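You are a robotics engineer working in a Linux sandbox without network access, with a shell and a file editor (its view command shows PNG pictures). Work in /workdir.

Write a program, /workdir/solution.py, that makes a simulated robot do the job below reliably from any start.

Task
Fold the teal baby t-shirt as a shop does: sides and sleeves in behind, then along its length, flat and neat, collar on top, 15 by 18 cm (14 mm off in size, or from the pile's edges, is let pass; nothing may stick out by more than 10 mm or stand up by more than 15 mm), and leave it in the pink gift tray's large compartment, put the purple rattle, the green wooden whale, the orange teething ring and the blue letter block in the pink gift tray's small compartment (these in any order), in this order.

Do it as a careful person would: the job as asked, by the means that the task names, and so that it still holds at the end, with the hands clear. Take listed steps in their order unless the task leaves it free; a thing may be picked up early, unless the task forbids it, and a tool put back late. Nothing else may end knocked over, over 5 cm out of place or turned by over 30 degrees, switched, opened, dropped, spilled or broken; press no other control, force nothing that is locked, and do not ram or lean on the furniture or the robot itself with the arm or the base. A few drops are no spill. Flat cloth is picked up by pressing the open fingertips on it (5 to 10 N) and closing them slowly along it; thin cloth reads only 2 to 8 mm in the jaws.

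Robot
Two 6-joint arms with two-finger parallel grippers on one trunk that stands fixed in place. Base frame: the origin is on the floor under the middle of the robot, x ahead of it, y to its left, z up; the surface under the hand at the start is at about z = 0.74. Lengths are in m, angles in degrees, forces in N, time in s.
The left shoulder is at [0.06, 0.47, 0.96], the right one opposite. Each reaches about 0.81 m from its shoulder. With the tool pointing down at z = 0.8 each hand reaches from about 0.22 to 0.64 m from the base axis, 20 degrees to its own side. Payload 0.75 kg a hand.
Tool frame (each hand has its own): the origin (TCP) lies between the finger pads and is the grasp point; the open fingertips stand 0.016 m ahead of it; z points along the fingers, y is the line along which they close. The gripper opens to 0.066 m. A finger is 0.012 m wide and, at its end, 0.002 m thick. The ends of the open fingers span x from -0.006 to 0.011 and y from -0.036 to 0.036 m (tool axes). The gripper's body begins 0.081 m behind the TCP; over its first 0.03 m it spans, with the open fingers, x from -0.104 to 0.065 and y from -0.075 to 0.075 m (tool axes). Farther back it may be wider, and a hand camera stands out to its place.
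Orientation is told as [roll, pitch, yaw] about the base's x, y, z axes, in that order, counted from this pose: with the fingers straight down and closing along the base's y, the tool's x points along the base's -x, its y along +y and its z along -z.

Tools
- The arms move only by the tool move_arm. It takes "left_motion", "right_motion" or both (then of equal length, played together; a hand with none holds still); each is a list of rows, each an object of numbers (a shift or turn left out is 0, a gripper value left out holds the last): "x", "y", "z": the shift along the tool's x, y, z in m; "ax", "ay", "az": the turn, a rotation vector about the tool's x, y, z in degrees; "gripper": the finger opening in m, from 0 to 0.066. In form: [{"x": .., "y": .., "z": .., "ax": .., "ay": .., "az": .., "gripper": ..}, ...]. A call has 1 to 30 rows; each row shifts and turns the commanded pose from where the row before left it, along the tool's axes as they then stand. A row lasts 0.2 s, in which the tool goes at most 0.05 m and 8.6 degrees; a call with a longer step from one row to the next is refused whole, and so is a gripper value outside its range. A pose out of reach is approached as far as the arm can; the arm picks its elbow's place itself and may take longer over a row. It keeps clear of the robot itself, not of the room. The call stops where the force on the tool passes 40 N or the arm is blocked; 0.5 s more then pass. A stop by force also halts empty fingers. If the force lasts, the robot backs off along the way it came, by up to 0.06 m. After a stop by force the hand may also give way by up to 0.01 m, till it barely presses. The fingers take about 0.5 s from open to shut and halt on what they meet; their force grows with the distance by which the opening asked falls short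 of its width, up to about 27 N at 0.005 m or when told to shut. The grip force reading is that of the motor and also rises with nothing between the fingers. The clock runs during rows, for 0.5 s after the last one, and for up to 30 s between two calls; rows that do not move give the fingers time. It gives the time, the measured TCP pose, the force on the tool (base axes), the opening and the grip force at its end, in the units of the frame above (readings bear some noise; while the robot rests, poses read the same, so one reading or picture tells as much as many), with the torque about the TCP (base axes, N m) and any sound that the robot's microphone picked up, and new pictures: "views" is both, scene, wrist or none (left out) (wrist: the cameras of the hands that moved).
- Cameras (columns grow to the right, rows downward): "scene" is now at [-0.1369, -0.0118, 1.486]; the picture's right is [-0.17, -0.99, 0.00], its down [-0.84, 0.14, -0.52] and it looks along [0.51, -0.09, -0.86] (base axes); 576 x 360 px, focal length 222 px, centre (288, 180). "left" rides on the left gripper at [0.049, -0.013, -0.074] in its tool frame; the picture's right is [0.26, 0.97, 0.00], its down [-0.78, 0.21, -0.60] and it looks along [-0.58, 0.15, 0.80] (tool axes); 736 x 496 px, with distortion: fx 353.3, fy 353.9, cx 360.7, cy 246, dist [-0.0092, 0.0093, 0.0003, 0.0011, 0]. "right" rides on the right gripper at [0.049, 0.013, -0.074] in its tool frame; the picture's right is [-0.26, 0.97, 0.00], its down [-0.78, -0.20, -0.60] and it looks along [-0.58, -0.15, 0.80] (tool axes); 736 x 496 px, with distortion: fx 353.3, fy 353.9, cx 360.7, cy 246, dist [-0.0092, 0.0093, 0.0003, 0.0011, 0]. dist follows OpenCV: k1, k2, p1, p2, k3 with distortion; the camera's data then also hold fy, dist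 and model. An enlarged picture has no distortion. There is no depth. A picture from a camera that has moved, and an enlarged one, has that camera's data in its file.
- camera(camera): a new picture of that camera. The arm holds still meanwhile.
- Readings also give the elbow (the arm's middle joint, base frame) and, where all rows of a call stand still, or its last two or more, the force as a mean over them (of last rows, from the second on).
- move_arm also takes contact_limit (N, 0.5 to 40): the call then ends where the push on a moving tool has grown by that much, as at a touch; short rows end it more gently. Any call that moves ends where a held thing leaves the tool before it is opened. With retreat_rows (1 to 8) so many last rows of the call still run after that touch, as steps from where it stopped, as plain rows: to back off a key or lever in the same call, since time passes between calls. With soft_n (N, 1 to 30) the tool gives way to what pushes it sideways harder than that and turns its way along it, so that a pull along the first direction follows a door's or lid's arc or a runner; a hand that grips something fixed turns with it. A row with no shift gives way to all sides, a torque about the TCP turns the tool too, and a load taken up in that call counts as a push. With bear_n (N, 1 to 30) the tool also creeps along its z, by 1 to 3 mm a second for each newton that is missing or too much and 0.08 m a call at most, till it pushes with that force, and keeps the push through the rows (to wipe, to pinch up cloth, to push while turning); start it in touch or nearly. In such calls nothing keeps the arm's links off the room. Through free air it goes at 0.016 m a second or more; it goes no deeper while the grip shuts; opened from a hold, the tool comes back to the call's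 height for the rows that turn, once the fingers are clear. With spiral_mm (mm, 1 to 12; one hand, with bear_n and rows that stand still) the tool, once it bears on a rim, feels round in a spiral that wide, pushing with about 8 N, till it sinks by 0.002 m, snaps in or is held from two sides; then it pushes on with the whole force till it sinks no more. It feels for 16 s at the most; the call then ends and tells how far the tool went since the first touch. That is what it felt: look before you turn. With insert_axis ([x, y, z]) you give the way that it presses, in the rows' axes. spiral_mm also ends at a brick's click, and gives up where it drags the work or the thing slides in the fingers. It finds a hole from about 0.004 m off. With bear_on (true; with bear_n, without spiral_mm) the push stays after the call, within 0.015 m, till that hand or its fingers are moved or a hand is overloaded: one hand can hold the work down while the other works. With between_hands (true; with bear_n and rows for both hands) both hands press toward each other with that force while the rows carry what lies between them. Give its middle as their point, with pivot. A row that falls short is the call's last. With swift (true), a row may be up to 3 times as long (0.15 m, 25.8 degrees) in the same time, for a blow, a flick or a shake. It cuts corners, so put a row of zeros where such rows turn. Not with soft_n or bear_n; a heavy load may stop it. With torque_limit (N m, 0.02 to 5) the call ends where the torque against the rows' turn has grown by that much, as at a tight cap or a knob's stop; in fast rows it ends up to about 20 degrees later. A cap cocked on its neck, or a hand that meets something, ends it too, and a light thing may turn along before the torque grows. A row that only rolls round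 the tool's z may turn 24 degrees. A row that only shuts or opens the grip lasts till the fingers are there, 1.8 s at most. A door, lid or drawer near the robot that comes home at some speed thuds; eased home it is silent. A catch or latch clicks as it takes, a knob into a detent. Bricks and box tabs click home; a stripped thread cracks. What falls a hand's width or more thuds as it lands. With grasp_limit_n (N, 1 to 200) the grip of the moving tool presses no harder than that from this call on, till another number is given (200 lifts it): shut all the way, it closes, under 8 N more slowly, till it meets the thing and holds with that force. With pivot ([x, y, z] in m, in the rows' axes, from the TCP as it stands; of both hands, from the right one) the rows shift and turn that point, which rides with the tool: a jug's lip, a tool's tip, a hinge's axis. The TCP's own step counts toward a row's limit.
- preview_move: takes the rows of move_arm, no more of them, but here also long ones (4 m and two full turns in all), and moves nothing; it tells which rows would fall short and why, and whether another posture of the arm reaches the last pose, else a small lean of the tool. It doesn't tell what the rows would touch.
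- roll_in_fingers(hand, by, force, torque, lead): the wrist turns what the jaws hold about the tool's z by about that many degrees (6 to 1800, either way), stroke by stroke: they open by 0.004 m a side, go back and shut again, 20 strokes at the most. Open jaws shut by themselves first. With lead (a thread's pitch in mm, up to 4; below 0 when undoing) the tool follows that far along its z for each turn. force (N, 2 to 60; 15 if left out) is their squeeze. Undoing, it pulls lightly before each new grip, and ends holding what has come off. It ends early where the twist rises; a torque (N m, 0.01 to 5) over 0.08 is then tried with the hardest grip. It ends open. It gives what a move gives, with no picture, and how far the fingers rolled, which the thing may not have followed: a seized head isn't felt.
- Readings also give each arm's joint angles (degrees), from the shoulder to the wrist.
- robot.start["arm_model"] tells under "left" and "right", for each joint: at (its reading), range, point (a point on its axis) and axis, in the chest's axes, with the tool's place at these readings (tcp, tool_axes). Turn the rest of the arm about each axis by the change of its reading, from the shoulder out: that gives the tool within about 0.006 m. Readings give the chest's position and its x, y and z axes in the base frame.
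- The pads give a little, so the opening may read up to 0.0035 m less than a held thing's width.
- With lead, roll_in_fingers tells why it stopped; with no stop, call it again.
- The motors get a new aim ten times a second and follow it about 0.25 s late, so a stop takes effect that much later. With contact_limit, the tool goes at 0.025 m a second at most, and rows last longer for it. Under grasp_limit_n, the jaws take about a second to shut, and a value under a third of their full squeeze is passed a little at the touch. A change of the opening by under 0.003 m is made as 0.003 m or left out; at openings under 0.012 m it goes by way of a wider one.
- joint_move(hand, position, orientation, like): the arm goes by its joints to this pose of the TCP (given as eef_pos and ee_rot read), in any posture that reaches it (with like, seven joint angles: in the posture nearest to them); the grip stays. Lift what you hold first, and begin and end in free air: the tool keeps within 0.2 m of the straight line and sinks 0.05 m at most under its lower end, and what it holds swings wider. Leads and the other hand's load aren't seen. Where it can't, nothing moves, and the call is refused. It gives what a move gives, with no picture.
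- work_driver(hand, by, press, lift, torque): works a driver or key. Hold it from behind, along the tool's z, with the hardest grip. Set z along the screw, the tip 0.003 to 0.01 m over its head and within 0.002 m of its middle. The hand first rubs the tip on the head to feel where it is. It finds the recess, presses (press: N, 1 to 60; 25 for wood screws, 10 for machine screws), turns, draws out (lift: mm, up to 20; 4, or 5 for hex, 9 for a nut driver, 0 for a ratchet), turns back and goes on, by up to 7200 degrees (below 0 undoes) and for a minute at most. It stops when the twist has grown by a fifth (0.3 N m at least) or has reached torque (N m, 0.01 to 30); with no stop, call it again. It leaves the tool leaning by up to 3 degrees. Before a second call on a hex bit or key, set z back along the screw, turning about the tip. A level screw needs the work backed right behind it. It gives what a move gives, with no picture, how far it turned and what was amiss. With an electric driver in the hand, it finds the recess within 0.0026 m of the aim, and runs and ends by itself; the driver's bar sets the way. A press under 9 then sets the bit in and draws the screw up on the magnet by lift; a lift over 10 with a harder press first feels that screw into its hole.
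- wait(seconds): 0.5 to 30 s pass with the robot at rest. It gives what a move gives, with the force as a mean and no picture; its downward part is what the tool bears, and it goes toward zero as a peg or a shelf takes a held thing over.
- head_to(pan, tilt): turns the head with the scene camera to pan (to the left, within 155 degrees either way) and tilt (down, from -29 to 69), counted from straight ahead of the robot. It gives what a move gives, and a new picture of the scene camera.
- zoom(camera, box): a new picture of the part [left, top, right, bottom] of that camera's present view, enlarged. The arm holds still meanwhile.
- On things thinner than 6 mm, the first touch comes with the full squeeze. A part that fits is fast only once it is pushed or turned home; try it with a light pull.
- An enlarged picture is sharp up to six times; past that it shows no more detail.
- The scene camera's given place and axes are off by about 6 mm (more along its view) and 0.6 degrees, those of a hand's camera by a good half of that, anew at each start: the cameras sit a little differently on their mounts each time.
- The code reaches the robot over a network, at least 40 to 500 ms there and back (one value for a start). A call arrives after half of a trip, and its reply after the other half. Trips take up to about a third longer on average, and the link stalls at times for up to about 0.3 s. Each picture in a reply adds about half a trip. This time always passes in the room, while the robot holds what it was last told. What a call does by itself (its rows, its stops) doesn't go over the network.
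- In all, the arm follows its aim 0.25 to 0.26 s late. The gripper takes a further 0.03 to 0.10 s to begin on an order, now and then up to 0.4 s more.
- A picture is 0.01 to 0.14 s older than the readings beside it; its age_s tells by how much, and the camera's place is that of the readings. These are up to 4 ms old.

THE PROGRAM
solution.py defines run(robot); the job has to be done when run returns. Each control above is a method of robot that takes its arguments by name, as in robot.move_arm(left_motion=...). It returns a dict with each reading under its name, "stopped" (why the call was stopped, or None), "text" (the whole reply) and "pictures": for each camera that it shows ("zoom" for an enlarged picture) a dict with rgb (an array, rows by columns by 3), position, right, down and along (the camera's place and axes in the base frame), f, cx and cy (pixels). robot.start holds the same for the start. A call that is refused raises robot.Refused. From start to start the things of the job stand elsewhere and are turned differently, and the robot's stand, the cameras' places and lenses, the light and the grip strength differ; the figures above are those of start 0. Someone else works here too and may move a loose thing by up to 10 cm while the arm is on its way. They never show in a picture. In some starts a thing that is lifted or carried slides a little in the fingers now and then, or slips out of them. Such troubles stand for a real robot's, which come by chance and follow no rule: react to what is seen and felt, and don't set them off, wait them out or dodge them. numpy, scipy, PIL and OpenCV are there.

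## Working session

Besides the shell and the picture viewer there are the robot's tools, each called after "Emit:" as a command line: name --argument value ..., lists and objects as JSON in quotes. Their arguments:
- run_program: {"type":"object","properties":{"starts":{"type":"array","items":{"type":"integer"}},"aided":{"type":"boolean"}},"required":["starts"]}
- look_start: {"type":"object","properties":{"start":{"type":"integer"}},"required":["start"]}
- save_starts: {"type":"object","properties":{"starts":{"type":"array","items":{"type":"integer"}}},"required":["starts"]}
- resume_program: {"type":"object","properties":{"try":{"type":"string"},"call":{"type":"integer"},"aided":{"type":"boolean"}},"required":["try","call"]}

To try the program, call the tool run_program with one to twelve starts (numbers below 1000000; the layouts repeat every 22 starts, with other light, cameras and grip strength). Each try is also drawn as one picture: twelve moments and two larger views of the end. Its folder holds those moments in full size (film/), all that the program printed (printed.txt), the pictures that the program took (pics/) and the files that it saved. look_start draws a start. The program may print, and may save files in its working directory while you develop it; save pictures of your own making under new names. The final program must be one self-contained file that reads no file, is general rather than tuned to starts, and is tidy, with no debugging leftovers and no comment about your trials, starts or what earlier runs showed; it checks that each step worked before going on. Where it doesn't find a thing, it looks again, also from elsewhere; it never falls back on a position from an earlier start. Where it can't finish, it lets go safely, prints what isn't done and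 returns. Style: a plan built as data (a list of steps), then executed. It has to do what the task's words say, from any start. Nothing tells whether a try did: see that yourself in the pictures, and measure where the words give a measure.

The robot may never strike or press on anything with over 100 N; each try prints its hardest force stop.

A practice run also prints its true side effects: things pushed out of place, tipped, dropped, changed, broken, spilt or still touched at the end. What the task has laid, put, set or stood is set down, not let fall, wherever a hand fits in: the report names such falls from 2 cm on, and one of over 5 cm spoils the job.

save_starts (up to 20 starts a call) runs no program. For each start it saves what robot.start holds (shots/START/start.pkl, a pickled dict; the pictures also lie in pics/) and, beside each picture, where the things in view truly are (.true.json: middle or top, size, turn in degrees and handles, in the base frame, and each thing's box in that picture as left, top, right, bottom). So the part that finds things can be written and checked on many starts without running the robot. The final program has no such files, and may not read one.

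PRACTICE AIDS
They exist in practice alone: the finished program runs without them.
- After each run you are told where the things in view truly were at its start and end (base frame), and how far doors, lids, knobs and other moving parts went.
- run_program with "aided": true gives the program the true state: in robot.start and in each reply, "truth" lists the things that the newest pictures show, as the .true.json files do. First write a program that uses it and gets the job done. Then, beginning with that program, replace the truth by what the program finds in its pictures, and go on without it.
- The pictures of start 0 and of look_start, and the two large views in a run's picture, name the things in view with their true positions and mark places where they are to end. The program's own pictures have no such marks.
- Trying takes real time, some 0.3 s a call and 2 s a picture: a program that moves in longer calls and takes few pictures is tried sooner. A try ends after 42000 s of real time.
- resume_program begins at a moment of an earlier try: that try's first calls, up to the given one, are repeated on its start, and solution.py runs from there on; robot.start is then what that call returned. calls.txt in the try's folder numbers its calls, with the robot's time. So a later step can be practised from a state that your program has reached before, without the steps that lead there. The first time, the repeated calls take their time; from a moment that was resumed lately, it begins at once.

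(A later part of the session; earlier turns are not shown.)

```bash
cd /workdir; cat dev/core.py
```

```text
import re
from dataclasses import dataclass, field
from itertools import product

import cv2
import numpy as np
from scipy.optimize import least_squares
from scipy.spatial.transform import Rotation
import time, os, pickle  #dbg

# ---------------------------------------------------------------- geometry

TABLE = 0.74                    # height of the table top
CLOTH = TABLE + 0.004           # height of the flat shirt's edge
UP = np.array([0.0, 0.0, 1.0])
DOWN = np.diag([-1.0, 1.0, -1.0])   # tool axes with the fingers straight down
HANDS = ("left", "right")
SIDE = {"left": 1, "right": -1}
OTHER = {"left": "right", "right": "left"}


class Failure(Exception):
    """A step could not be done."""


def vec(*values):
    return np.array(values, float)


def turn(rotvec):
    return Rotation.from_rotvec(rotvec).as_matrix()


def rotvec(matrix):
    return Rotation.from_matrix(matrix).as_rotvec()


def orient(heading, tilt=0.0, roll=0.0):
    """Tool axes: fingers down, leaning by tilt toward heading, closing across it."""
    return Rotation.from_euler("ZYX", [heading, -tilt, roll], degrees=True).as_matrix() @ DOWN


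def unit(degrees):
    return vec(np.cos(np.radians(degrees)), np.sin(np.radians(degrees)), 0.0)


def bearing(direction):
    return np.degrees(np.arctan2(direction[1], direction[0]))


def wrap(angle, period=360.0):
    return (angle + period / 2) % period - period / 2


class Frame:
    """A place on the table: u runs along the angle, v to its left."""

    def __init__(self, x, y, angle):
        self.origin, self.angle = vec(x, y, TABLE), angle
        self.u, self.v = unit(angle), unit(angle + 90)

    def at(self, u, v, height=0.0):
        return self.origin + u * self.u + v * self.v + height * UP

    def carry(self, points):
        """The base coordinates of points given as rows of u, v and, if they have one, height."""
        return self.origin + points @ np.stack([self.u, self.v, UP])[:points.shape[1]]

    def local(self, points):
        offset = np.asarray(points)[..., :2] - self.origin[:2]
        return np.stack([offset @ self.u[:2], offset @ self.v[:2]], -1)

    def toward(self, goal, share):
        return Frame(*(self.origin + share * (goal.origin - self.origin))[:2],
                     self.angle + share * wrap(goal.angle - self.angle))

    def near(self, other, distance, angle):
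        return np.linalg.norm(self.origin - other.origin) < distance and abs(wrap(self.angle - other.angle)) < angle
    def __repr__(self): return 'Frame(%.4f, %.4f, %.1f)' % (*self.origin[:2], self.angle)  #dbg


def outline_distance(points, polygon):
    """Signed distance of 2D points from a closed polygon."""
    edge = np.roll(polygon, -1, 0) - polygon
    offset = points[:, None] - polygon
    share = np.clip((offset * edge).sum(-1) / (edge * edge).sum(-1), 0, 1)
    offset = offset - share[..., None] * edge
    distance = np.hypot(offset[..., 0], offset[..., 1])
    rows, nearest = np.arange(len(points)), distance.argmin(1)
    edge, offset = edge[nearest], offset[rows, nearest]
    return distance[rows, nearest] * np.sign(edge[:, 0] * offset[:, 1] - edge[:, 1] * offset[:, 0])


# -------------------------------------------------------------- kinematics

UPPER_ARM, FOREARM, HAND = 0.3059, 0.3, 0.216   # HAND: wrist to fingertips
TIP = 0.016                                     # fingertips ahead of the TCP
TOOL_IN_WRIST = np.array([[0.0, 0, 1], [0, 1, 0], [-1, 0, 0]])
STIFFNESS = vec(60, 265, 227, 14, 40, 14)       # of the joints, N m per radian
BODY = np.array([(0.065, 0, -0.097), (-0.104, 0, -0.097), (0, 0.085, -0.097), (0, -0.085, -0.097)])
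ROBOT_FRONT, ROOM_LEFT = 0.177, 0.66            # the gripper's body stays between these


class Arm:
    """One arm. A pose is (middle of the fingertips, tool axes)."""

    def __init__(self, name, reply):
        self.name = name
        self.shoulder = vec(*reply["chest position"]) + vec(*reply["arm_model"][name]["point"][1])
        self.errors = np.zeros(12)          # joint zeros, camera shift, camera turn
        self.command = self.reading(reply)  # as the motors count it
        self.trim = np.zeros(3)             # added to every aim, against friction and sag
        self.aim = self.command
        self.exact = True                   # whether the command is known exactly

    def follow(self, command, reply, cut_short):
        """Keep track of a move: its last command or, if it was cut short, where the arm has got to."""
        self.command = self.reading(reply) if cut_short else command
        if cut_short:
            self.trim, self.exact = np.zeros(3), False
        tip, axes = self.true(self.command)
        self.aim = tip - self.trim, axes

    def reading(self, reply):
        axes = Rotation.from_euler("xyz", reply[self.name + "_ee_rot"], degrees=True).as_matrix() @ DOWN
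        return vec(*reply[self.name + "_eef_pos"]) + TIP * axes[:, 2], axes

    def joints(self, pose):
        wrist = pose[0] - HAND * pose[1][:, 2] - self.shoulder
        out, span = np.hypot(wrist[0], wrist[1]), np.linalg.norm(wrist)
        azimuth = np.arctan2(wrist[1], wrist[0])
        cosine = (UPPER_ARM ** 2 + span ** 2 - FOREARM ** 2) / (2 * UPPER_ARM * span)
        upper = np.arctan2(wrist[2], out) + np.arccos(np.clip(cosine, -1, 1))
        fore = np.arctan2(wrist[2] - UPPER_ARM * np.sin(upper), out - UPPER_ARM * np.cos(upper))
        base = Rotation.from_euler("ZY", [azimuth, -fore]).as_matrix()
        hand = Rotation.from_matrix(base.T @ pose[1] @ TOOL_IN_WRIST.T).as_euler("XYX")
        return vec(azimuth, upper, fore - upper, *hand)

    def pose(self, joints):
        azimuth, upper, fore = joints[0], joints[1], joints[1] + joints[2]
        axes = (Rotation.from_euler("ZY", [azimuth, -fore]) * Rotation.from_euler("XYX", joints[3:])).as_matrix()
        axes = axes @ TOOL_IN_WRIST
        out = UPPER_ARM * np.cos(upper) + FOREARM * np.cos(fore)
        height = UPPER_ARM * np.sin(upper) + FOREARM * np.sin(fore)
        return self.shoulder + vec(out * np.cos(azimuth), out * np.sin(azimuth), height) + HAND * axes[:, 2], axes

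    def true(self, read):
        return self.pose(self.joints(read) + self.errors[:6])

    def as_read(self, true):
        return self.pose(self.joints(true) - self.errors[:6])

    def pushing(self, pose, force):
        """The aim at which the soft joints keep the fingertips at the pose while they push with the force."""
        joints = self.joints(pose)
        levers = np.array([self.pose(joints + step)[0] - self.pose(joints)[0] for step in 1e-5 * np.eye(6)]) / 1e-5
        return self.pose(joints + levers @ force / STIFFNESS)

    def reaches(self, pose):
        if np.linalg.norm(pose[0] - HAND * pose[1][:, 2] - self.shoulder) > 0.583:
            return False
        joints = np.degrees(self.joints(pose))
        return joints[1] > 13.5 and abs(joints[5]) < 170

    def has_room(self, pose, margin=0.0):
        tip, axes = self.as_read(pose)
        body = tip + BODY @ axes.T
        return body[:, 0].min() > ROBOT_FRONT + margin and body[:, 1].max() < ROOM_LEFT

    def leaned(self, tip, axes, toward=None, most=48):
        """The pose with the least further lean that is in reach: toward a heading if that will do, else outward."""
        outward = bearing(tip - self.shoulder)
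        for heading, lean in product([outward] if toward is None else [toward, outward], range(most + 1)):
            pose = tip, turn(np.radians(lean) * unit(heading - 90)) @ axes
            if self.reaches(pose):
                return pose
        raise Failure(f"the {self.name} hand does not reach its place")

    def level(self, tip, heading, most=48):
        """A pose in reach whose fingers close along the table, across the heading."""
        outward = abs(wrap(bearing(tip - self.shoulder) - heading)) < 90
        return self.leaned(tip, orient(heading), heading if outward else heading + 180, most)


# ----------------------------------------------------------------- cameras

class View:
    """A picture with its camera's corrected place and axes."""

    def __init__(self, picture, arm=None, reply=None):
        self.rgb, self.arm = picture["rgb"], arm
        self.focal = vec(picture["f"], picture.get("fy", picture["f"]))
        self.centre = vec(picture["cx"], picture["cy"])
        self.dist = np.array(picture.get("dist", np.zeros(5)), float)
        left, _, right = np.linalg.svd(np.stack([picture["right"], picture["down"], picture["along"]], 1))
        self.given = vec(*picture["position"]), left @ right
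        if arm:
            read = arm.reading(reply)
            self.joints = arm.joints(read)
            self.given = read[1].T @ (self.given[0] - read[0]), read[1].T @ self.given[1]
        self.place, self.axes = self.given

    def correct(self, errors):
        """Apply a mount's shift and turn, preceded for a hand camera by the joint zeros."""
        self.place, self.axes = self.given[0] + errors[-6:-3], turn(errors[-3:]) @ self.given[1]
        if self.arm:
            self.tool = self.arm.pose(self.joints + errors[:6])
            self.place, self.axes = self.tool[0] + self.tool[1] @ self.place, self.tool[1] @ self.axes
        return self

    def rays(self, pixels):
        flat = (np.atleast_2d(pixels) + 0.5 - self.centre) / self.focal
        if self.dist.any():
            flat = cv2.undistortPoints(flat[:, None], np.eye(3), self.dist)[:, 0]
        return np.column_stack([flat, np.ones(len(flat))])

    def meet(self, rays, height):
        rays = rays @ self.axes.T
        return self.place + rays * ((height - self.place[2]) / np.minimum(rays[:, 2], -1e-3))[:, None]

    def points(self, pixels, height):
        return self.meet(self.rays(pixels), height)

    def pixels(self, points):
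        local = (np.atleast_2d(points) - self.place) @ self.axes
        flat = local[:, :2] / np.maximum(local[:, 2:], 1e-3)
        radius2 = (flat ** 2).sum(1, keepdims=True)
        return flat * (1 + self.dist[0] * radius2 + self.dist[1] * radius2 ** 2) * self.focal + self.centre - 0.5

    def shares(self):
        """Red, green and blue shares of each pixel, and its brightness."""
        rgb = cv2.GaussianBlur(self.rgb, (0, 0), 0.8).astype(np.float32)
        total = rgb.sum(-1) + 1
        return rgb[..., 0] / total, rgb[..., 1] / total, rgb[..., 2] / total, total


def box(size):
    return np.ones((size, size), np.uint8)


def cloth_mask(view):
    red, green, blue, total = view.shares()
    mask = (green - red > 0.09) & (blue - red > 0.07) & (abs(green - blue) < 0.085) & (total > 80)
    return cv2.morphologyEx(mask.astype(np.uint8), cv2.MORPH_OPEN, box(3))


def table_mask(view):
    red, green, blue, total = view.shares()
    mask = (red - blue > 0.05) & (green - blue > 0.05) & (abs(red - green) < 0.06) & (total > 170)
    return mask.astype(np.uint8)


def cloth_edge(view, ground=None, count=150):
    """Pixels (to a fraction) where the shirt borders on the ground, by default the table."""
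    cloth = cloth_mask(view)
    ground = table_mask(view) if ground is None else ground
    outlines = [c[:, 0] for c in cv2.findContours(cloth, cv2.RETR_EXTERNAL, cv2.CHAIN_APPROX_NONE)[0]
                if cv2.contourArea(c) > 300]
    if not outlines:
        return np.zeros((0, 2))
    col, row = np.concatenate(outlines).T
    beside = cv2.dilate(cv2.erode(ground, box(3)), box(11))
    foreign = cv2.dilate(cv2.erode(1 - (cloth | ground), box(5)), box(13))
    keep = (beside[row, col] > 0) & (foreign[row, col] == 0)
    keep &= (col > 4) & (row > 4) & (col < cloth.shape[1] - 5) & (row < cloth.shape[0] - 5)
    stride = max(1, keep.sum() // count)
    col, row = col[keep][::stride], row[keep][::stride]
    if not len(col):
        return np.zeros((0, 2))
    soft = cv2.GaussianBlur(cloth.astype(np.float32), (0, 0), 2)
    normal = -np.stack([cv2.Sobel(soft, -1, 1, 0)[row, col], cv2.Sobel(soft, -1, 0, 1)[row, col]], -1)
    normal /= np.linalg.norm(normal, axis=1, keepdims=True) + 1e-9
    pixels, steps = np.column_stack([col, row]), np.arange(-3, 4.01, 0.25)
    across = (pixels[:, None] + steps[:, None] * normal[:, None]).astype(np.float32)
    red = cv2.GaussianBlur(view.rgb[..., 0].astype(np.float32), (0, 0), 0.8)
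    rise = np.maximum(np.diff(cv2.remap(red, across[..., 0], across[..., 1], cv2.INTER_LINEAR), axis=1), 0) ** 2
    return pixels + normal * (rise @ (steps[1:] - 0.125) / (rise.sum(1) + 1e-9))[:, None]


# The flat shirt's outline: u from the hem to the collar, v to the side.
HALF_SHIRT = np.array([(0.0, 0.1356), (0.2055, 0.1358), (0.1911, 0.1729), (0.2666, 0.2208), (0.2955, 0.1717),
                       (0.3151, 0.1331), (0.3475, 0.0593), (0.3585, 0.0462), (0.3474, 0.0243)])
SHIRT = np.concatenate([HALF_SHIRT, [(0.3442, 0.0)], HALF_SHIRT[::-1] * [1, -1]])
SHIRT_MIDDLE = 0.183


def fit_outline(points, polygon, guess, within=0.004):
    """The frame in which the polygon fits the points, and the share of points that lie on it."""
    state = vec(*guess.origin[:2], guess.angle)
    for scale in (0.01, within / 4):
        fit = least_squares(lambda s: outline_distance(Frame(*s).local(points), polygon) / scale, state,
                            x_scale=[0.01, 0.01, 3], loss="cauchy", max_nfev=30)
        state = fit.x
    return Frame(*state), np.mean(abs(fit.fun) < 4)


def fingertip_corners(views):
    """The outer corner of each open fingertip: (point in tool axes, pixel) pairs."""
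    brightest = np.max([cv2.GaussianBlur(view.rgb, (0, 0), 0.7).max(-1) for view in views], 0).astype(np.float32)
    view, found = views[0], []
    for side in (1, -1):
        corner = vec(0.008, 0.033 * side, 0)
        col, row = np.round(view.pixels(view.tool[0] + view.tool[1] @ corner)[0]).astype(int)
        patch = cv2.resize(brightest[row - 40:row + 40, col - 40:col + 40], None, fx=4, fy=4)
        dark = patch < (np.percentile(patch, 4) + np.percentile(patch, 50)) / 2
        count, labels, stats, _ = cv2.connectedComponentsWithStats(dark.astype(np.uint8))
        if count > 1:
            rows, cols = np.nonzero(labels == 1 + stats[1:, 4].argmax())
            score = -rows - cols * side * (0.15 if side == SIDE[view.arm.name] else 1.0)
            best = score > score.max() - 2
            found.append((corner, (vec(cols[best].mean(), rows[best].mean()) + 0.5) / 4 - 40.5 + (col, row)))
    return found


# ------------------------------------------------------------------- robot

OPEN = 0.066


def motion_row(before, after):
    """The row of move_arm that leads from a pose to (tip, axes, opening or None)."""
    shift = before[1].T @ (after[0] - TIP * after[1][:, 2] - before[0] + TIP * before[1][:, 2])
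    spin = np.degrees(rotvec(before[1].T @ after[1]))
    row = {key: round(float(value), 6) for key, value in zip(("x", "y", "z", "ax", "ay", "az"), (*shift, *spin))}
    return row if after[2] is None else {**row, "gripper": float(after[2])}


class Rig:
    """The robot, moved and read in true base coordinates."""

    def __init__(self, robot):
        self.robot, self.reply = robot, robot.start
        self.arms = {hand: Arm(hand, robot.start) for hand in HANDS}
        self.scene_errors = np.zeros(6)
        self.scene = View(robot.start["pictures"]["scene"])
        self.t0 = time.time(); self.count = 0; self.trace = []; self.truth = robot.start.get('truth')  #dbg

    def where(self, hand):
        return self.arms[hand].true(self.arms[hand].reading(self.reply))

    def force(self, hand):
        return vec(*self.reply.get(hand + "_mean force", self.reply[hand + "_contact_force"]))

    def opening(self, hand):
        return self.reply[hand + "_opening"]

    def play(self, paths, may_stop=False, **options):
        """Run {hand: [(tip, axes, opening or None), ...]}, a row each. Returns why it stopped, if it may."""
        arms = {hand: self.arms[hand] for hand in paths}
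        goals = [{hand: (*arms[hand].as_read((tip + arms[hand].trim, axes)), opening)
                  for hand, (tip, axes, opening) in zip(paths, row)} for row in zip(*paths.values())]
        shortfalls = 0
        while goals:
            rows = [{hand: arm.command for hand, arm in arms.items()}]
            for goal in goals:
                parts = self.line(rows[-1], goal, 0.046, 8.4)
                rows += [{hand: (*pose[:2], goal[hand][2]) for hand, pose in zip(parts, row)}
                         for row in zip(*parts.values())]
            self.reply = self.robot.move_arm(**options, **{
                hand + "_motion": [motion_row(before[hand], after[hand]) for before, after in zip(rows, rows[1:31])]
                for hand in arms})
            short = dict(re.findall(r"(left|right) hand out of reach\D*(\d+)", self.reply["text"]))
            played = min(30, len(rows) - 1, *map(int, short.values()))
            for hand, arm in arms.items():
                arm.follow(rows[played][hand][:2], self.reply, self.reply["stopped"] or hand in short)
            self.log_move(paths)  #dbg
            if self.reply["stopped"]:
                if may_stop:
                    return self.reply["stopped"]
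                raise Failure(self.reply["stopped"].split(";")[0])
            goals, shortfalls = rows[played + 1:], shortfalls + bool(short)
            if shortfalls > 3:
                raise Failure(f"the {' and '.join(short)} hand does not reach its place")
        return None

    def can_reach(self, hand, pose):
        """Whether the robot itself finds the pose in reach and clear of its body, with a little to spare."""
        arm = self.arms[hand]
        row = motion_row(arm.command, (*arm.as_read((pose[0] - (0.004, 0, 0), pose[1])), None))
        return "short" not in self.robot.preview_move(**{hand + "_motion": [row]})["text"]

    def synchronise(self, hand):
        """After a move that ended early, give the arm its command afresh as an absolute pose."""
        arm = self.arms[hand]
        if not arm.exact:
            tip, axes = arm.command
            self.reply = self.robot.joint_move(
                hand=hand, position=(tip - TIP * axes[:, 2]).tolist(), like=self.reply[hand + "_joint angles"],
                orientation=Rotation.from_matrix(axes @ DOWN).as_euler("xyz", degrees=True).tolist())
            arm.exact = not self.reply["stopped"]
            self.log_move([hand])  #dbg

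    def line(self, starts, goals, step=0.035, spin=7.5, opening=None):
        """Straight paths of equal length from starts to goals."""
        spins = {hand: rotvec(starts[hand][1].T @ goals[hand][1]) for hand in goals}
        rows = int(np.ceil(max(max(np.linalg.norm(goals[hand][0] - starts[hand][0]) / step,
                                   np.degrees(np.linalg.norm(spins[hand])) / spin, 1) for hand in goals)))
        return {hand: [(starts[hand][0] + (goals[hand][0] - starts[hand][0]) * k / rows,
                        starts[hand][1] @ turn(spins[hand] * k / rows), opening) for k in range(1, rows + 1)]
                for hand in goals}

    def go(self, *stages, step=0.035, spin=7.5, opening=None, rest=0, **options):
        """Move through the stages, each {hand: pose}, in straight lines."""
        at = {hand: self.arms[hand].aim for stage in stages for hand in stage}
        paths = {hand: [] for hand in at}
        for stage in stages:
            for hand, path in self.line(at, {**at, **stage}, step, spin, opening).items():
                paths[hand] += path
            at.update(stage)
        return self.play({hand: path + path[-1:] * rest for hand, path in paths.items()}, **options)

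    def shifted(self, hands, shift):
        return {hand: (self.arms[hand].aim[0] + shift, self.arms[hand].aim[1]) for hand in hands}

    def jaws(self, hands, openings, **options):
        return self.play({hand: [(*self.arms[hand].aim, opening) for opening in openings] for hand in hands},
                         **options)

    def untrim(self, hands):
        for hand in hands:
            self.arms[hand].trim = np.zeros(3)

    def settle(self, hands, within=0.0015, weights=(1, 1, 1), tries=3):
        """Trim the commands until the fingertips stand at their aims."""
        for _ in range(tries):
            misses = {hand: (self.arms[hand].aim[0] - self.where(hand)[0]) * weights for hand in hands}
            misses = {hand: miss for hand, miss in misses.items() if np.linalg.norm(miss) > within}
            if not misses:
                return
            for hand, miss in misses.items():
                self.arms[hand].trim = np.clip(self.arms[hand].trim + miss, -0.015, 0.015)
            self.jaws(misses, [None])

    def turn_head(self, pan, tilt):
        self.reply = self.robot.head_to(pan=pan, tilt=tilt)
        self.scene = View(self.reply["pictures"]["scene"]).correct(self.scene_errors)

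    def look(self, point, width):
        """An enlarged scene picture that spans about this width at the point."""
        rows, cols = self.scene.rgb.shape[:2]
        half = width / 2 * self.scene.focal[0] / ((point - self.scene.place) @ self.scene.axes[:, 2])
        half = np.clip(half, cols / 12, cols / 2) * vec(1, rows / cols)
        middle = np.clip(self.scene.pixels(point)[0], half, vec(cols, rows) - half)
        reply = self.robot.zoom(camera="scene", box=[int(round(v)) for v in (*(middle - half), *(middle + half))])
        self.truth = reply.get('truth') or self.truth  #dbg
        return View(reply["pictures"]["zoom"]).correct(self.scene_errors)

    def look_with(self, hand):
        picture = self.robot.camera(camera=hand)["pictures"][hand]
        return View(picture, self.arms[hand], self.reply).correct(self.arms[hand].errors)

    def calibrate(self, scene_views, hand_views, shirt):
        """Find the arms' and cameras' errors that make all views agree on the flat shirt."""
        views = scene_views + hand_views["left"] + hand_views["right"]
        rays = [view.rays(pixels) if len(pixels) else np.zeros((0, 3))
                for view in views for pixels in [cloth_edge(view, count=70)]]
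        corners = {hand: fingertip_corners(hand_views[hand]) for hand in HANDS}
        arm_spread = vec(0.012, 0.006, 0.008, 0.04, 0.025, 0.04, *[0.002] * 3, *[0.005] * 3)
        spread = np.concatenate([[0.004] * 3, [0.007] * 3, arm_spread, arm_spread])
        parts = {None: slice(3, 9), self.arms["left"]: slice(9, 21), self.arms["right"]: slice(21, 33)}

        def misfit(state, scale):
            frame, terms = Frame(*state[:3]), [state[3:] / spread]
            for view, ray in zip(views, rays):
                view.correct(state[parts[view.arm]])
                error = outline_distance(frame.local(view.meet(ray, CLOTH)), SHIRT) / scale
                terms.append(0.4 * np.sign(error) * np.sqrt(np.log1p(error ** 2)))
            for hand in HANDS:
                view = hand_views[hand][0]
                for corner, pixel in corners[hand]:
                    error = (view.pixels(view.tool[0] + view.tool[1] @ corner)[0] - pixel) / 8000 / scale
                    terms.append(3 * np.arctan(error / 3))
            return np.concatenate(terms)

        state = np.concatenate([shirt.origin[:2], [shirt.angle], np.zeros(30)])
        for scale in (0.015, 0.004, 0.0012):
            state = least_squares(misfit, state, args=(scale,), x_scale=[0.01, 0.01, 1, *spread], max_nfev=8).x
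        misfit(state, scale)
        shirt = Frame(*state[:3])
        agreement = [np.mean(abs(outline_distance(shirt.local(view.meet(ray, CLOTH)), SHIRT)) < 0.004)
                     for view, ray in zip(views, rays) if len(ray)]
        self.scene_errors = state[parts[None]]
        self.scene.correct(self.scene_errors)
        for arm in self.arms.values():
            arm.errors, arm.trim = state[parts[arm]], np.zeros(3)
            arm.aim = arm.true(arm.command)
        self.note('calib', shirt, np.round(agreement, 2), [len(r) for r in rays], '\n ', np.round(state[3:9] * ([1000] * 3 + [57.3] * 3), 1), *[np.round(a.errors * ([57.3] * 6 + [1000] * 3 + [57.3] * 3), 1) for a in self.arms.values()])  #dbg
        return agreement
#dbg{
    def note(self, *a):
        with open('log.txt', 'a') as f: print('#', *a, file=f)
    def log_move(self, hs):
        import inspect
        names = [f.function for f in inspect.stack(0)[2:6] if f.function not in ('play', 'go', 'jaws', '<lambda>')]
        o = '%-9s w%.0f t%.1f' % (names[0][:9], time.time()-self.t0, self.reply['time'])
        for h in hs:
            a = self.arms[h]; p, R = self.where(h)
            o += ' | %s %s e%s r%s F%s o%.1f g%.0f' % (h[0], np.round(p*1000).astype(int), np.round((p-a.aim[0])*1000).astype(int), np.round(np.degrees(rotvec(R@a.aim[1].T))).astype(int), np.round(self.force(h)).astype(int), self.opening(h)*1000, self.reply[h+'_grasp_force'])
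        extra = [l for l in self.reply['text'].split('\n') if not l.startswith(('left_', 'right_', 'time', 'chest', 'head', 'left joints', 'right joints'))]
        with open('log.txt', 'a') as f: print(o, self.reply['stopped'] or '', *[e[:200] for e in extra if not self.reply['stopped']], file=f)
        with open('trace.pkl', 'ab') as f: pickle.dump((names[0], {k: v for k, v in self.reply.items() if k not in ('pictures', 'truth')}, {h: (a.command, a.aim, a.trim, a.errors) for h, a in self.arms.items()}, self.scene_errors), f)
    def keep(self, view, tag):
        self.count += 1; cv2.imwrite('d%03d_%s.jpg' % (self.count, tag), view.rgb[..., ::-1], [cv2.IMWRITE_JPEG_QUALITY, 95])
        with open('views.pkl', 'ab') as f: pickle.dump((self.count, tag, {k: (v.name if k == 'arm' and v else v) for k, v in view.__dict__.items() if k != 'rgb'}), f)
        return view
    def snap(self, tag, point, width=0.55): return self.keep(self.look(point, width), tag)
    def snap_hand(self, tag, hand): return self.keep(self.look_with(hand), tag + '_' + hand[0])
    def shirt_truth(self, frame):
        t = self.thing('shirt')
        if t: self.note('truth top %.3f' % t['top_z'], 'corners', *[np.round(frame.local(p) * 1000).astype(int) for p in t['corners']], 'own', *[np.round([*frame.local(p) * 1000, p[2] * 1000 - 740]).astype(int) for p in t['own_corners']], 'neck', np.round(frame.local(t['neck']) * 1000).astype(int))
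    def lean(self, R): return round(float(np.degrees(np.arccos(np.clip(-R[2, 2], -1, 1)))))
    def thing(self, name):
        for t in self.truth or []:
            if t['name'].endswith(name): return t
#dbg}


#dbg{
def start_no(): return int(os.getcwd().split('start')[-1].split('_')[0])
def run_no(): return int(os.path.basename(os.getcwd()).split('_')[0])
#dbg}
```

```bash
cd /workdir; cat dev/cloth.py
```

```text
# ------------------------------------------------------------- basic moves

def park(rig, hands, opening=None):
    rig.untrim(hands)
    rig.go({hand: (vec(0.3, 0.46 * SIDE[hand], 0.97), orient(0)) for hand in hands}, step=0.04, opening=opening)
    for hand in hands:
        rig.synchronise(hand)


def withdraw(rig, hands):
    """Lift the hands and park them, the one nearer to the robot first."""
    rig.untrim(hands)
    aims = {hand: rig.arms[hand].aim for hand in hands}
    rig.go({hand: rig.arms[hand].leaned(vec(*tip[:2], max(tip[2], TABLE + 0.11)), axes)
            for hand, (tip, axes) in aims.items()}, step=0.02)
    if len(hands) > 1:
        first = min(hands, key=lambda hand: aims[hand][0][0])
        rig.go(rig.shifted([first], vec(0, 0.14 * SIDE[first], 0.03)), step=0.04)
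    park(rig, hands)


def lower(rig, poses, heights, opening=None):
    """Bring the hands down over their poses in stages, trimming away what they miss."""
    def above(height):
        return {hand: rig.arms[hand].leaned(tip + height * UP, axes) if height > 0.05 else (tip + height * UP, axes)
                for hand, (tip, axes) in poses.items()}
    rig.go(above(0.085), above(heights[0]), opening=opening)
    for height in heights[1:]:
        for hand in poses:
            arm = rig.arms[hand]
            arm.trim = np.clip(arm.trim + 0.8 * (arm.aim[0] - rig.where(hand)[0]), -0.012, 0.012)
        rig.go(above(height), step=0.01)


def press(rig, poses, force):
    """Press the fingertips down: lightly first, then in full from the height at which they have come to rest."""
    def pushing(push):
        return {hand: rig.arms[hand].pushing(pose, -push * UP) for hand, pose in poses.items()}
    rig.go(poses, pushing(3), step=0.006, rest=1)
    poses = {hand: (tip + UP * np.clip(rig.where(hand)[0][2] - tip[2] - 0.001, -0.003, 0.006), axes)
             for hand, (tip, axes) in poses.items()}
    rig.go(pushing(force), step=0.006, rest=1)


def ease_off(rig, poses):
    """End a press: lift the hands a little from where they have come to stand."""
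    rig.untrim(poses)
    rig.go({hand: (rig.where(hand)[0] + 0.018 * UP, axes) for hand, (_, axes) in poses.items()}, step=0.01)


# ------------------------------------------------------------- cloth moves

def slide(rig, frame, goal, spots, force=8):
    """Press the open hands on the cloth at {hand: (u, v, height, heading)} and slide it from its frame to the goal."""
    def poses(at):
        return {hand: rig.arms[hand].level(at.at(*spot[:3]), at.angle + spot[3]) for hand, spot in spots.items()}
    start, end = poses(frame), poses(goal)
    lower(rig, start, [0.04, 0.022, 0.012], OPEN)
    press(rig, start, force)
    offsets = {hand: rig.where(hand)[0] - start[hand][0] for hand in spots}
    rig.go(*[{hand: rig.arms[hand].pushing((tip + offsets[hand] * UP, axes), -force * UP)
              for hand, (tip, axes) in poses(frame.toward(goal, k)).items()} for k in (1 / 3, 2 / 3, 1)],
           step=0.012, spin=3)
    misses = {hand: (end[hand][0] + offsets[hand] - rig.where(hand)[0]) * (1, 1, 0) for hand in spots}
    rig.go({hand: (rig.arms[hand].aim[0] + misses[hand], rig.arms[hand].aim[1]) for hand in spots}, step=0.012)
    ease_off(rig, end)
    withdraw(rig, list(spots))


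def pinch(rig, grasps, width, force):
    """Pinch up an edge with each hand, {hand: (point for the inner finger, outward direction, tool axes)}."""
    poses = {hand: (point + out * width / 2, axes) for hand, (point, out, axes) in grasps.items()}
    lower(rig, poses, [0.036, 0.02, 0.009], width)
    press(rig, poses, force)
    for h in grasps: rig.snap_hand('press', h)  #dbg
    for _ in range(3):
        start = max(map(rig.opening, grasps))
        if not rig.jaws(grasps, [*np.arange(start - 0.005, 0.008, -0.005), 0.0, 0.0], may_stop=True):
            break
    ease_off(rig, poses)
    for h in grasps: rig.snap_hand('shut', h)  #dbg
    check_hold(rig, grasps)


def check_hold(rig, hands):
    for hand in hands:
        if rig.opening(hand) < 0.0002:
            raise Failure(f"the {hand} hand holds no cloth")


def rolled(axes, out, degrees):
    """The axes turned so that the finger on the outward side stands lower."""
    return turn(np.radians(degrees) * np.cross(UP, out)) @ axes


def carry_over(rig, ends, apexes, rows=18):
    """Take the pinched cloth along arches to the end poses. An apex of 1 makes a half circle."""
    paths = {}
    for hand, (last, end_axes) in ends.items():
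        first, axes = rig.arms[hand].aim
        rise, paths[hand] = apexes[hand] * np.linalg.norm(last - first) / 2, []
        for k in np.linspace(0, 1, rows + 1)[1:]:
            share = (1 - np.cos(np.pi * k)) / 2
            tip = first + (last - first) * share + UP * rise * np.sin(np.pi * k)
            paths[hand].append((*rig.arms[hand].leaned(tip, axes @ turn(rotvec(axes.T @ end_axes) * share)), None))
    rig.play(paths)
    check_hold(rig, ends)


# -------------------------------------------------------- seeing the shirt

def search(rig, point, width):
    """Scene pictures to look for a thing in: round the point, then all over the table, then with the head turned."""
    yield rig.look(point, width)
    yield rig.look(vec(0.45, 0.03, TABLE), 1.4)
    for pan in (20, -20):
        rig.turn_head(pan, HEAD_TILT)
        view = rig.look(vec(0.45, 0.016 * pan, TABLE), 1.0)
        rig.turn_head(0, HEAD_TILT)
        yield view


def cloth_middle(view):
    count, labels, stats, _ = cv2.connectedComponentsWithStats(cloth_mask(view))
    if count < 2:
        return None
    rows, cols = np.nonzero(labels == 1 + stats[1:, 4].argmax())
    return view.points(vec(cols.mean(), rows.mean()), CLOTH)[0]


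def folded_outline(folds):
    """The shirt's outline, cut along the folds {side: (slope, offset)}."""
    polygon = SHIRT
    for side, line in folds.items():
        beyond, cut = side * polygon[:, 1] - np.polyval(line, polygon[:, 0]), []
        for k, point in enumerate(polygon):
            if beyond[k] * beyond[k - 1] < 0:
                cut.append(point + (polygon[k - 1] - point) * beyond[k] / (beyond[k] - beyond[k - 1]))
            if beyond[k] <= 0:
                cut.append(point)
        polygon = np.array(cut)
    return polygon


def find_shirt(rig, folds):
    """The frame of the shirt, flat but for the folds, with its origin in the middle of the hem."""
    for view in search(rig, vec(0.46, 0.02, TABLE), 0.75):
        rig.keep(view, 'shirt')  #dbg
        middle, edge = cloth_middle(view), cloth_edge(view, count=250)
        if middle is None or len(edge) < 40:
            continue
        fits = [fit_outline(view.points(edge, CLOTH), folded_outline(folds),
                            Frame(*(middle - SHIRT_MIDDLE * unit(angle))[:2], angle), 0.008) for angle in (0, -25, 25)]
        shirt, share = max(fits, key=lambda fit: fit[1])
        rig.note('shirt', shirt, round(share, 2))  #dbg
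        if share > 0.6:
            return shirt
    raise Failure("the shirt is not to be seen lying flat")


def measure_fold(rig, guess, folds, side):
    """The shirt's frame as its other half shows it, and the line of the fold on this side (None if hidden)."""
    view = rig.look(guess.at(0.17, 0), 0.6)
    rig.keep(view, 'fold')  #dbg
    points, shirt = view.points(cloth_edge(view, count=400), CLOTH), guess
    outline = folded_outline({other: line for other, line in folds.items() if other != side})
    for _ in range(2):
        half = points[side * shirt.local(points)[:, 1] < 0.02]
        if len(half) > 20:
            shirt, share = fit_outline(half, outline, shirt, 0.006)
    u, v = shirt.local(points).T
    on_fold = (side * v > 0.04) & (u > 0.02) & (u < 0.31)
    seen = on_fold.sum() > 20 and np.ptp(u[on_fold]) > 0.15
    line = np.polyfit(u[on_fold], side * v[on_fold], 1) if seen else None
    rig.note('fold', side, shirt, round(share, 2), len(points), None if line is None else (np.round(np.polyval(line, [0.03, 0.24]), 4), np.round([u[on_fold].min(), u[on_fold].max()], 2)))  #dbg
    return shirt, line


def measure_pack(view, guess, height):
    """The folded shirt's frame, with the origin in the middle of its near end, and its length and width."""
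    points = view.points(cloth_edge(view, 1 - cloth_mask(view), 400), height)
    if len(points) < 40:
        raise Failure("the folded shirt is not to be seen")
    u, v = guess.local(points).T
    v = v - (v.min() + v.max()) / 2
    flanks = [(side * v > 0.04) & (u > u.min() + 0.025) & (u < u.max() - 0.035) for side in (1, -1)]
    if min(flank.sum() for flank in flanks) < 5:
        raise Failure("the shirt does not lie as a pack")
    pack = Frame(*guess.origin[:2], guess.angle + np.degrees(np.mean([np.polyfit(u[k], v[k], 1)[0] for k in flanks])))
    u, v = pack.local(points).T
    middle = np.mean([np.median(v[flank]) for flank in flanks])
    end = np.median(u[(abs(v - middle) < 0.05) & (u < u.min() + 0.03)])
    return Frame(*pack.at(end, middle)[:2], pack.angle), u.max() - end, np.ptp(v)
```

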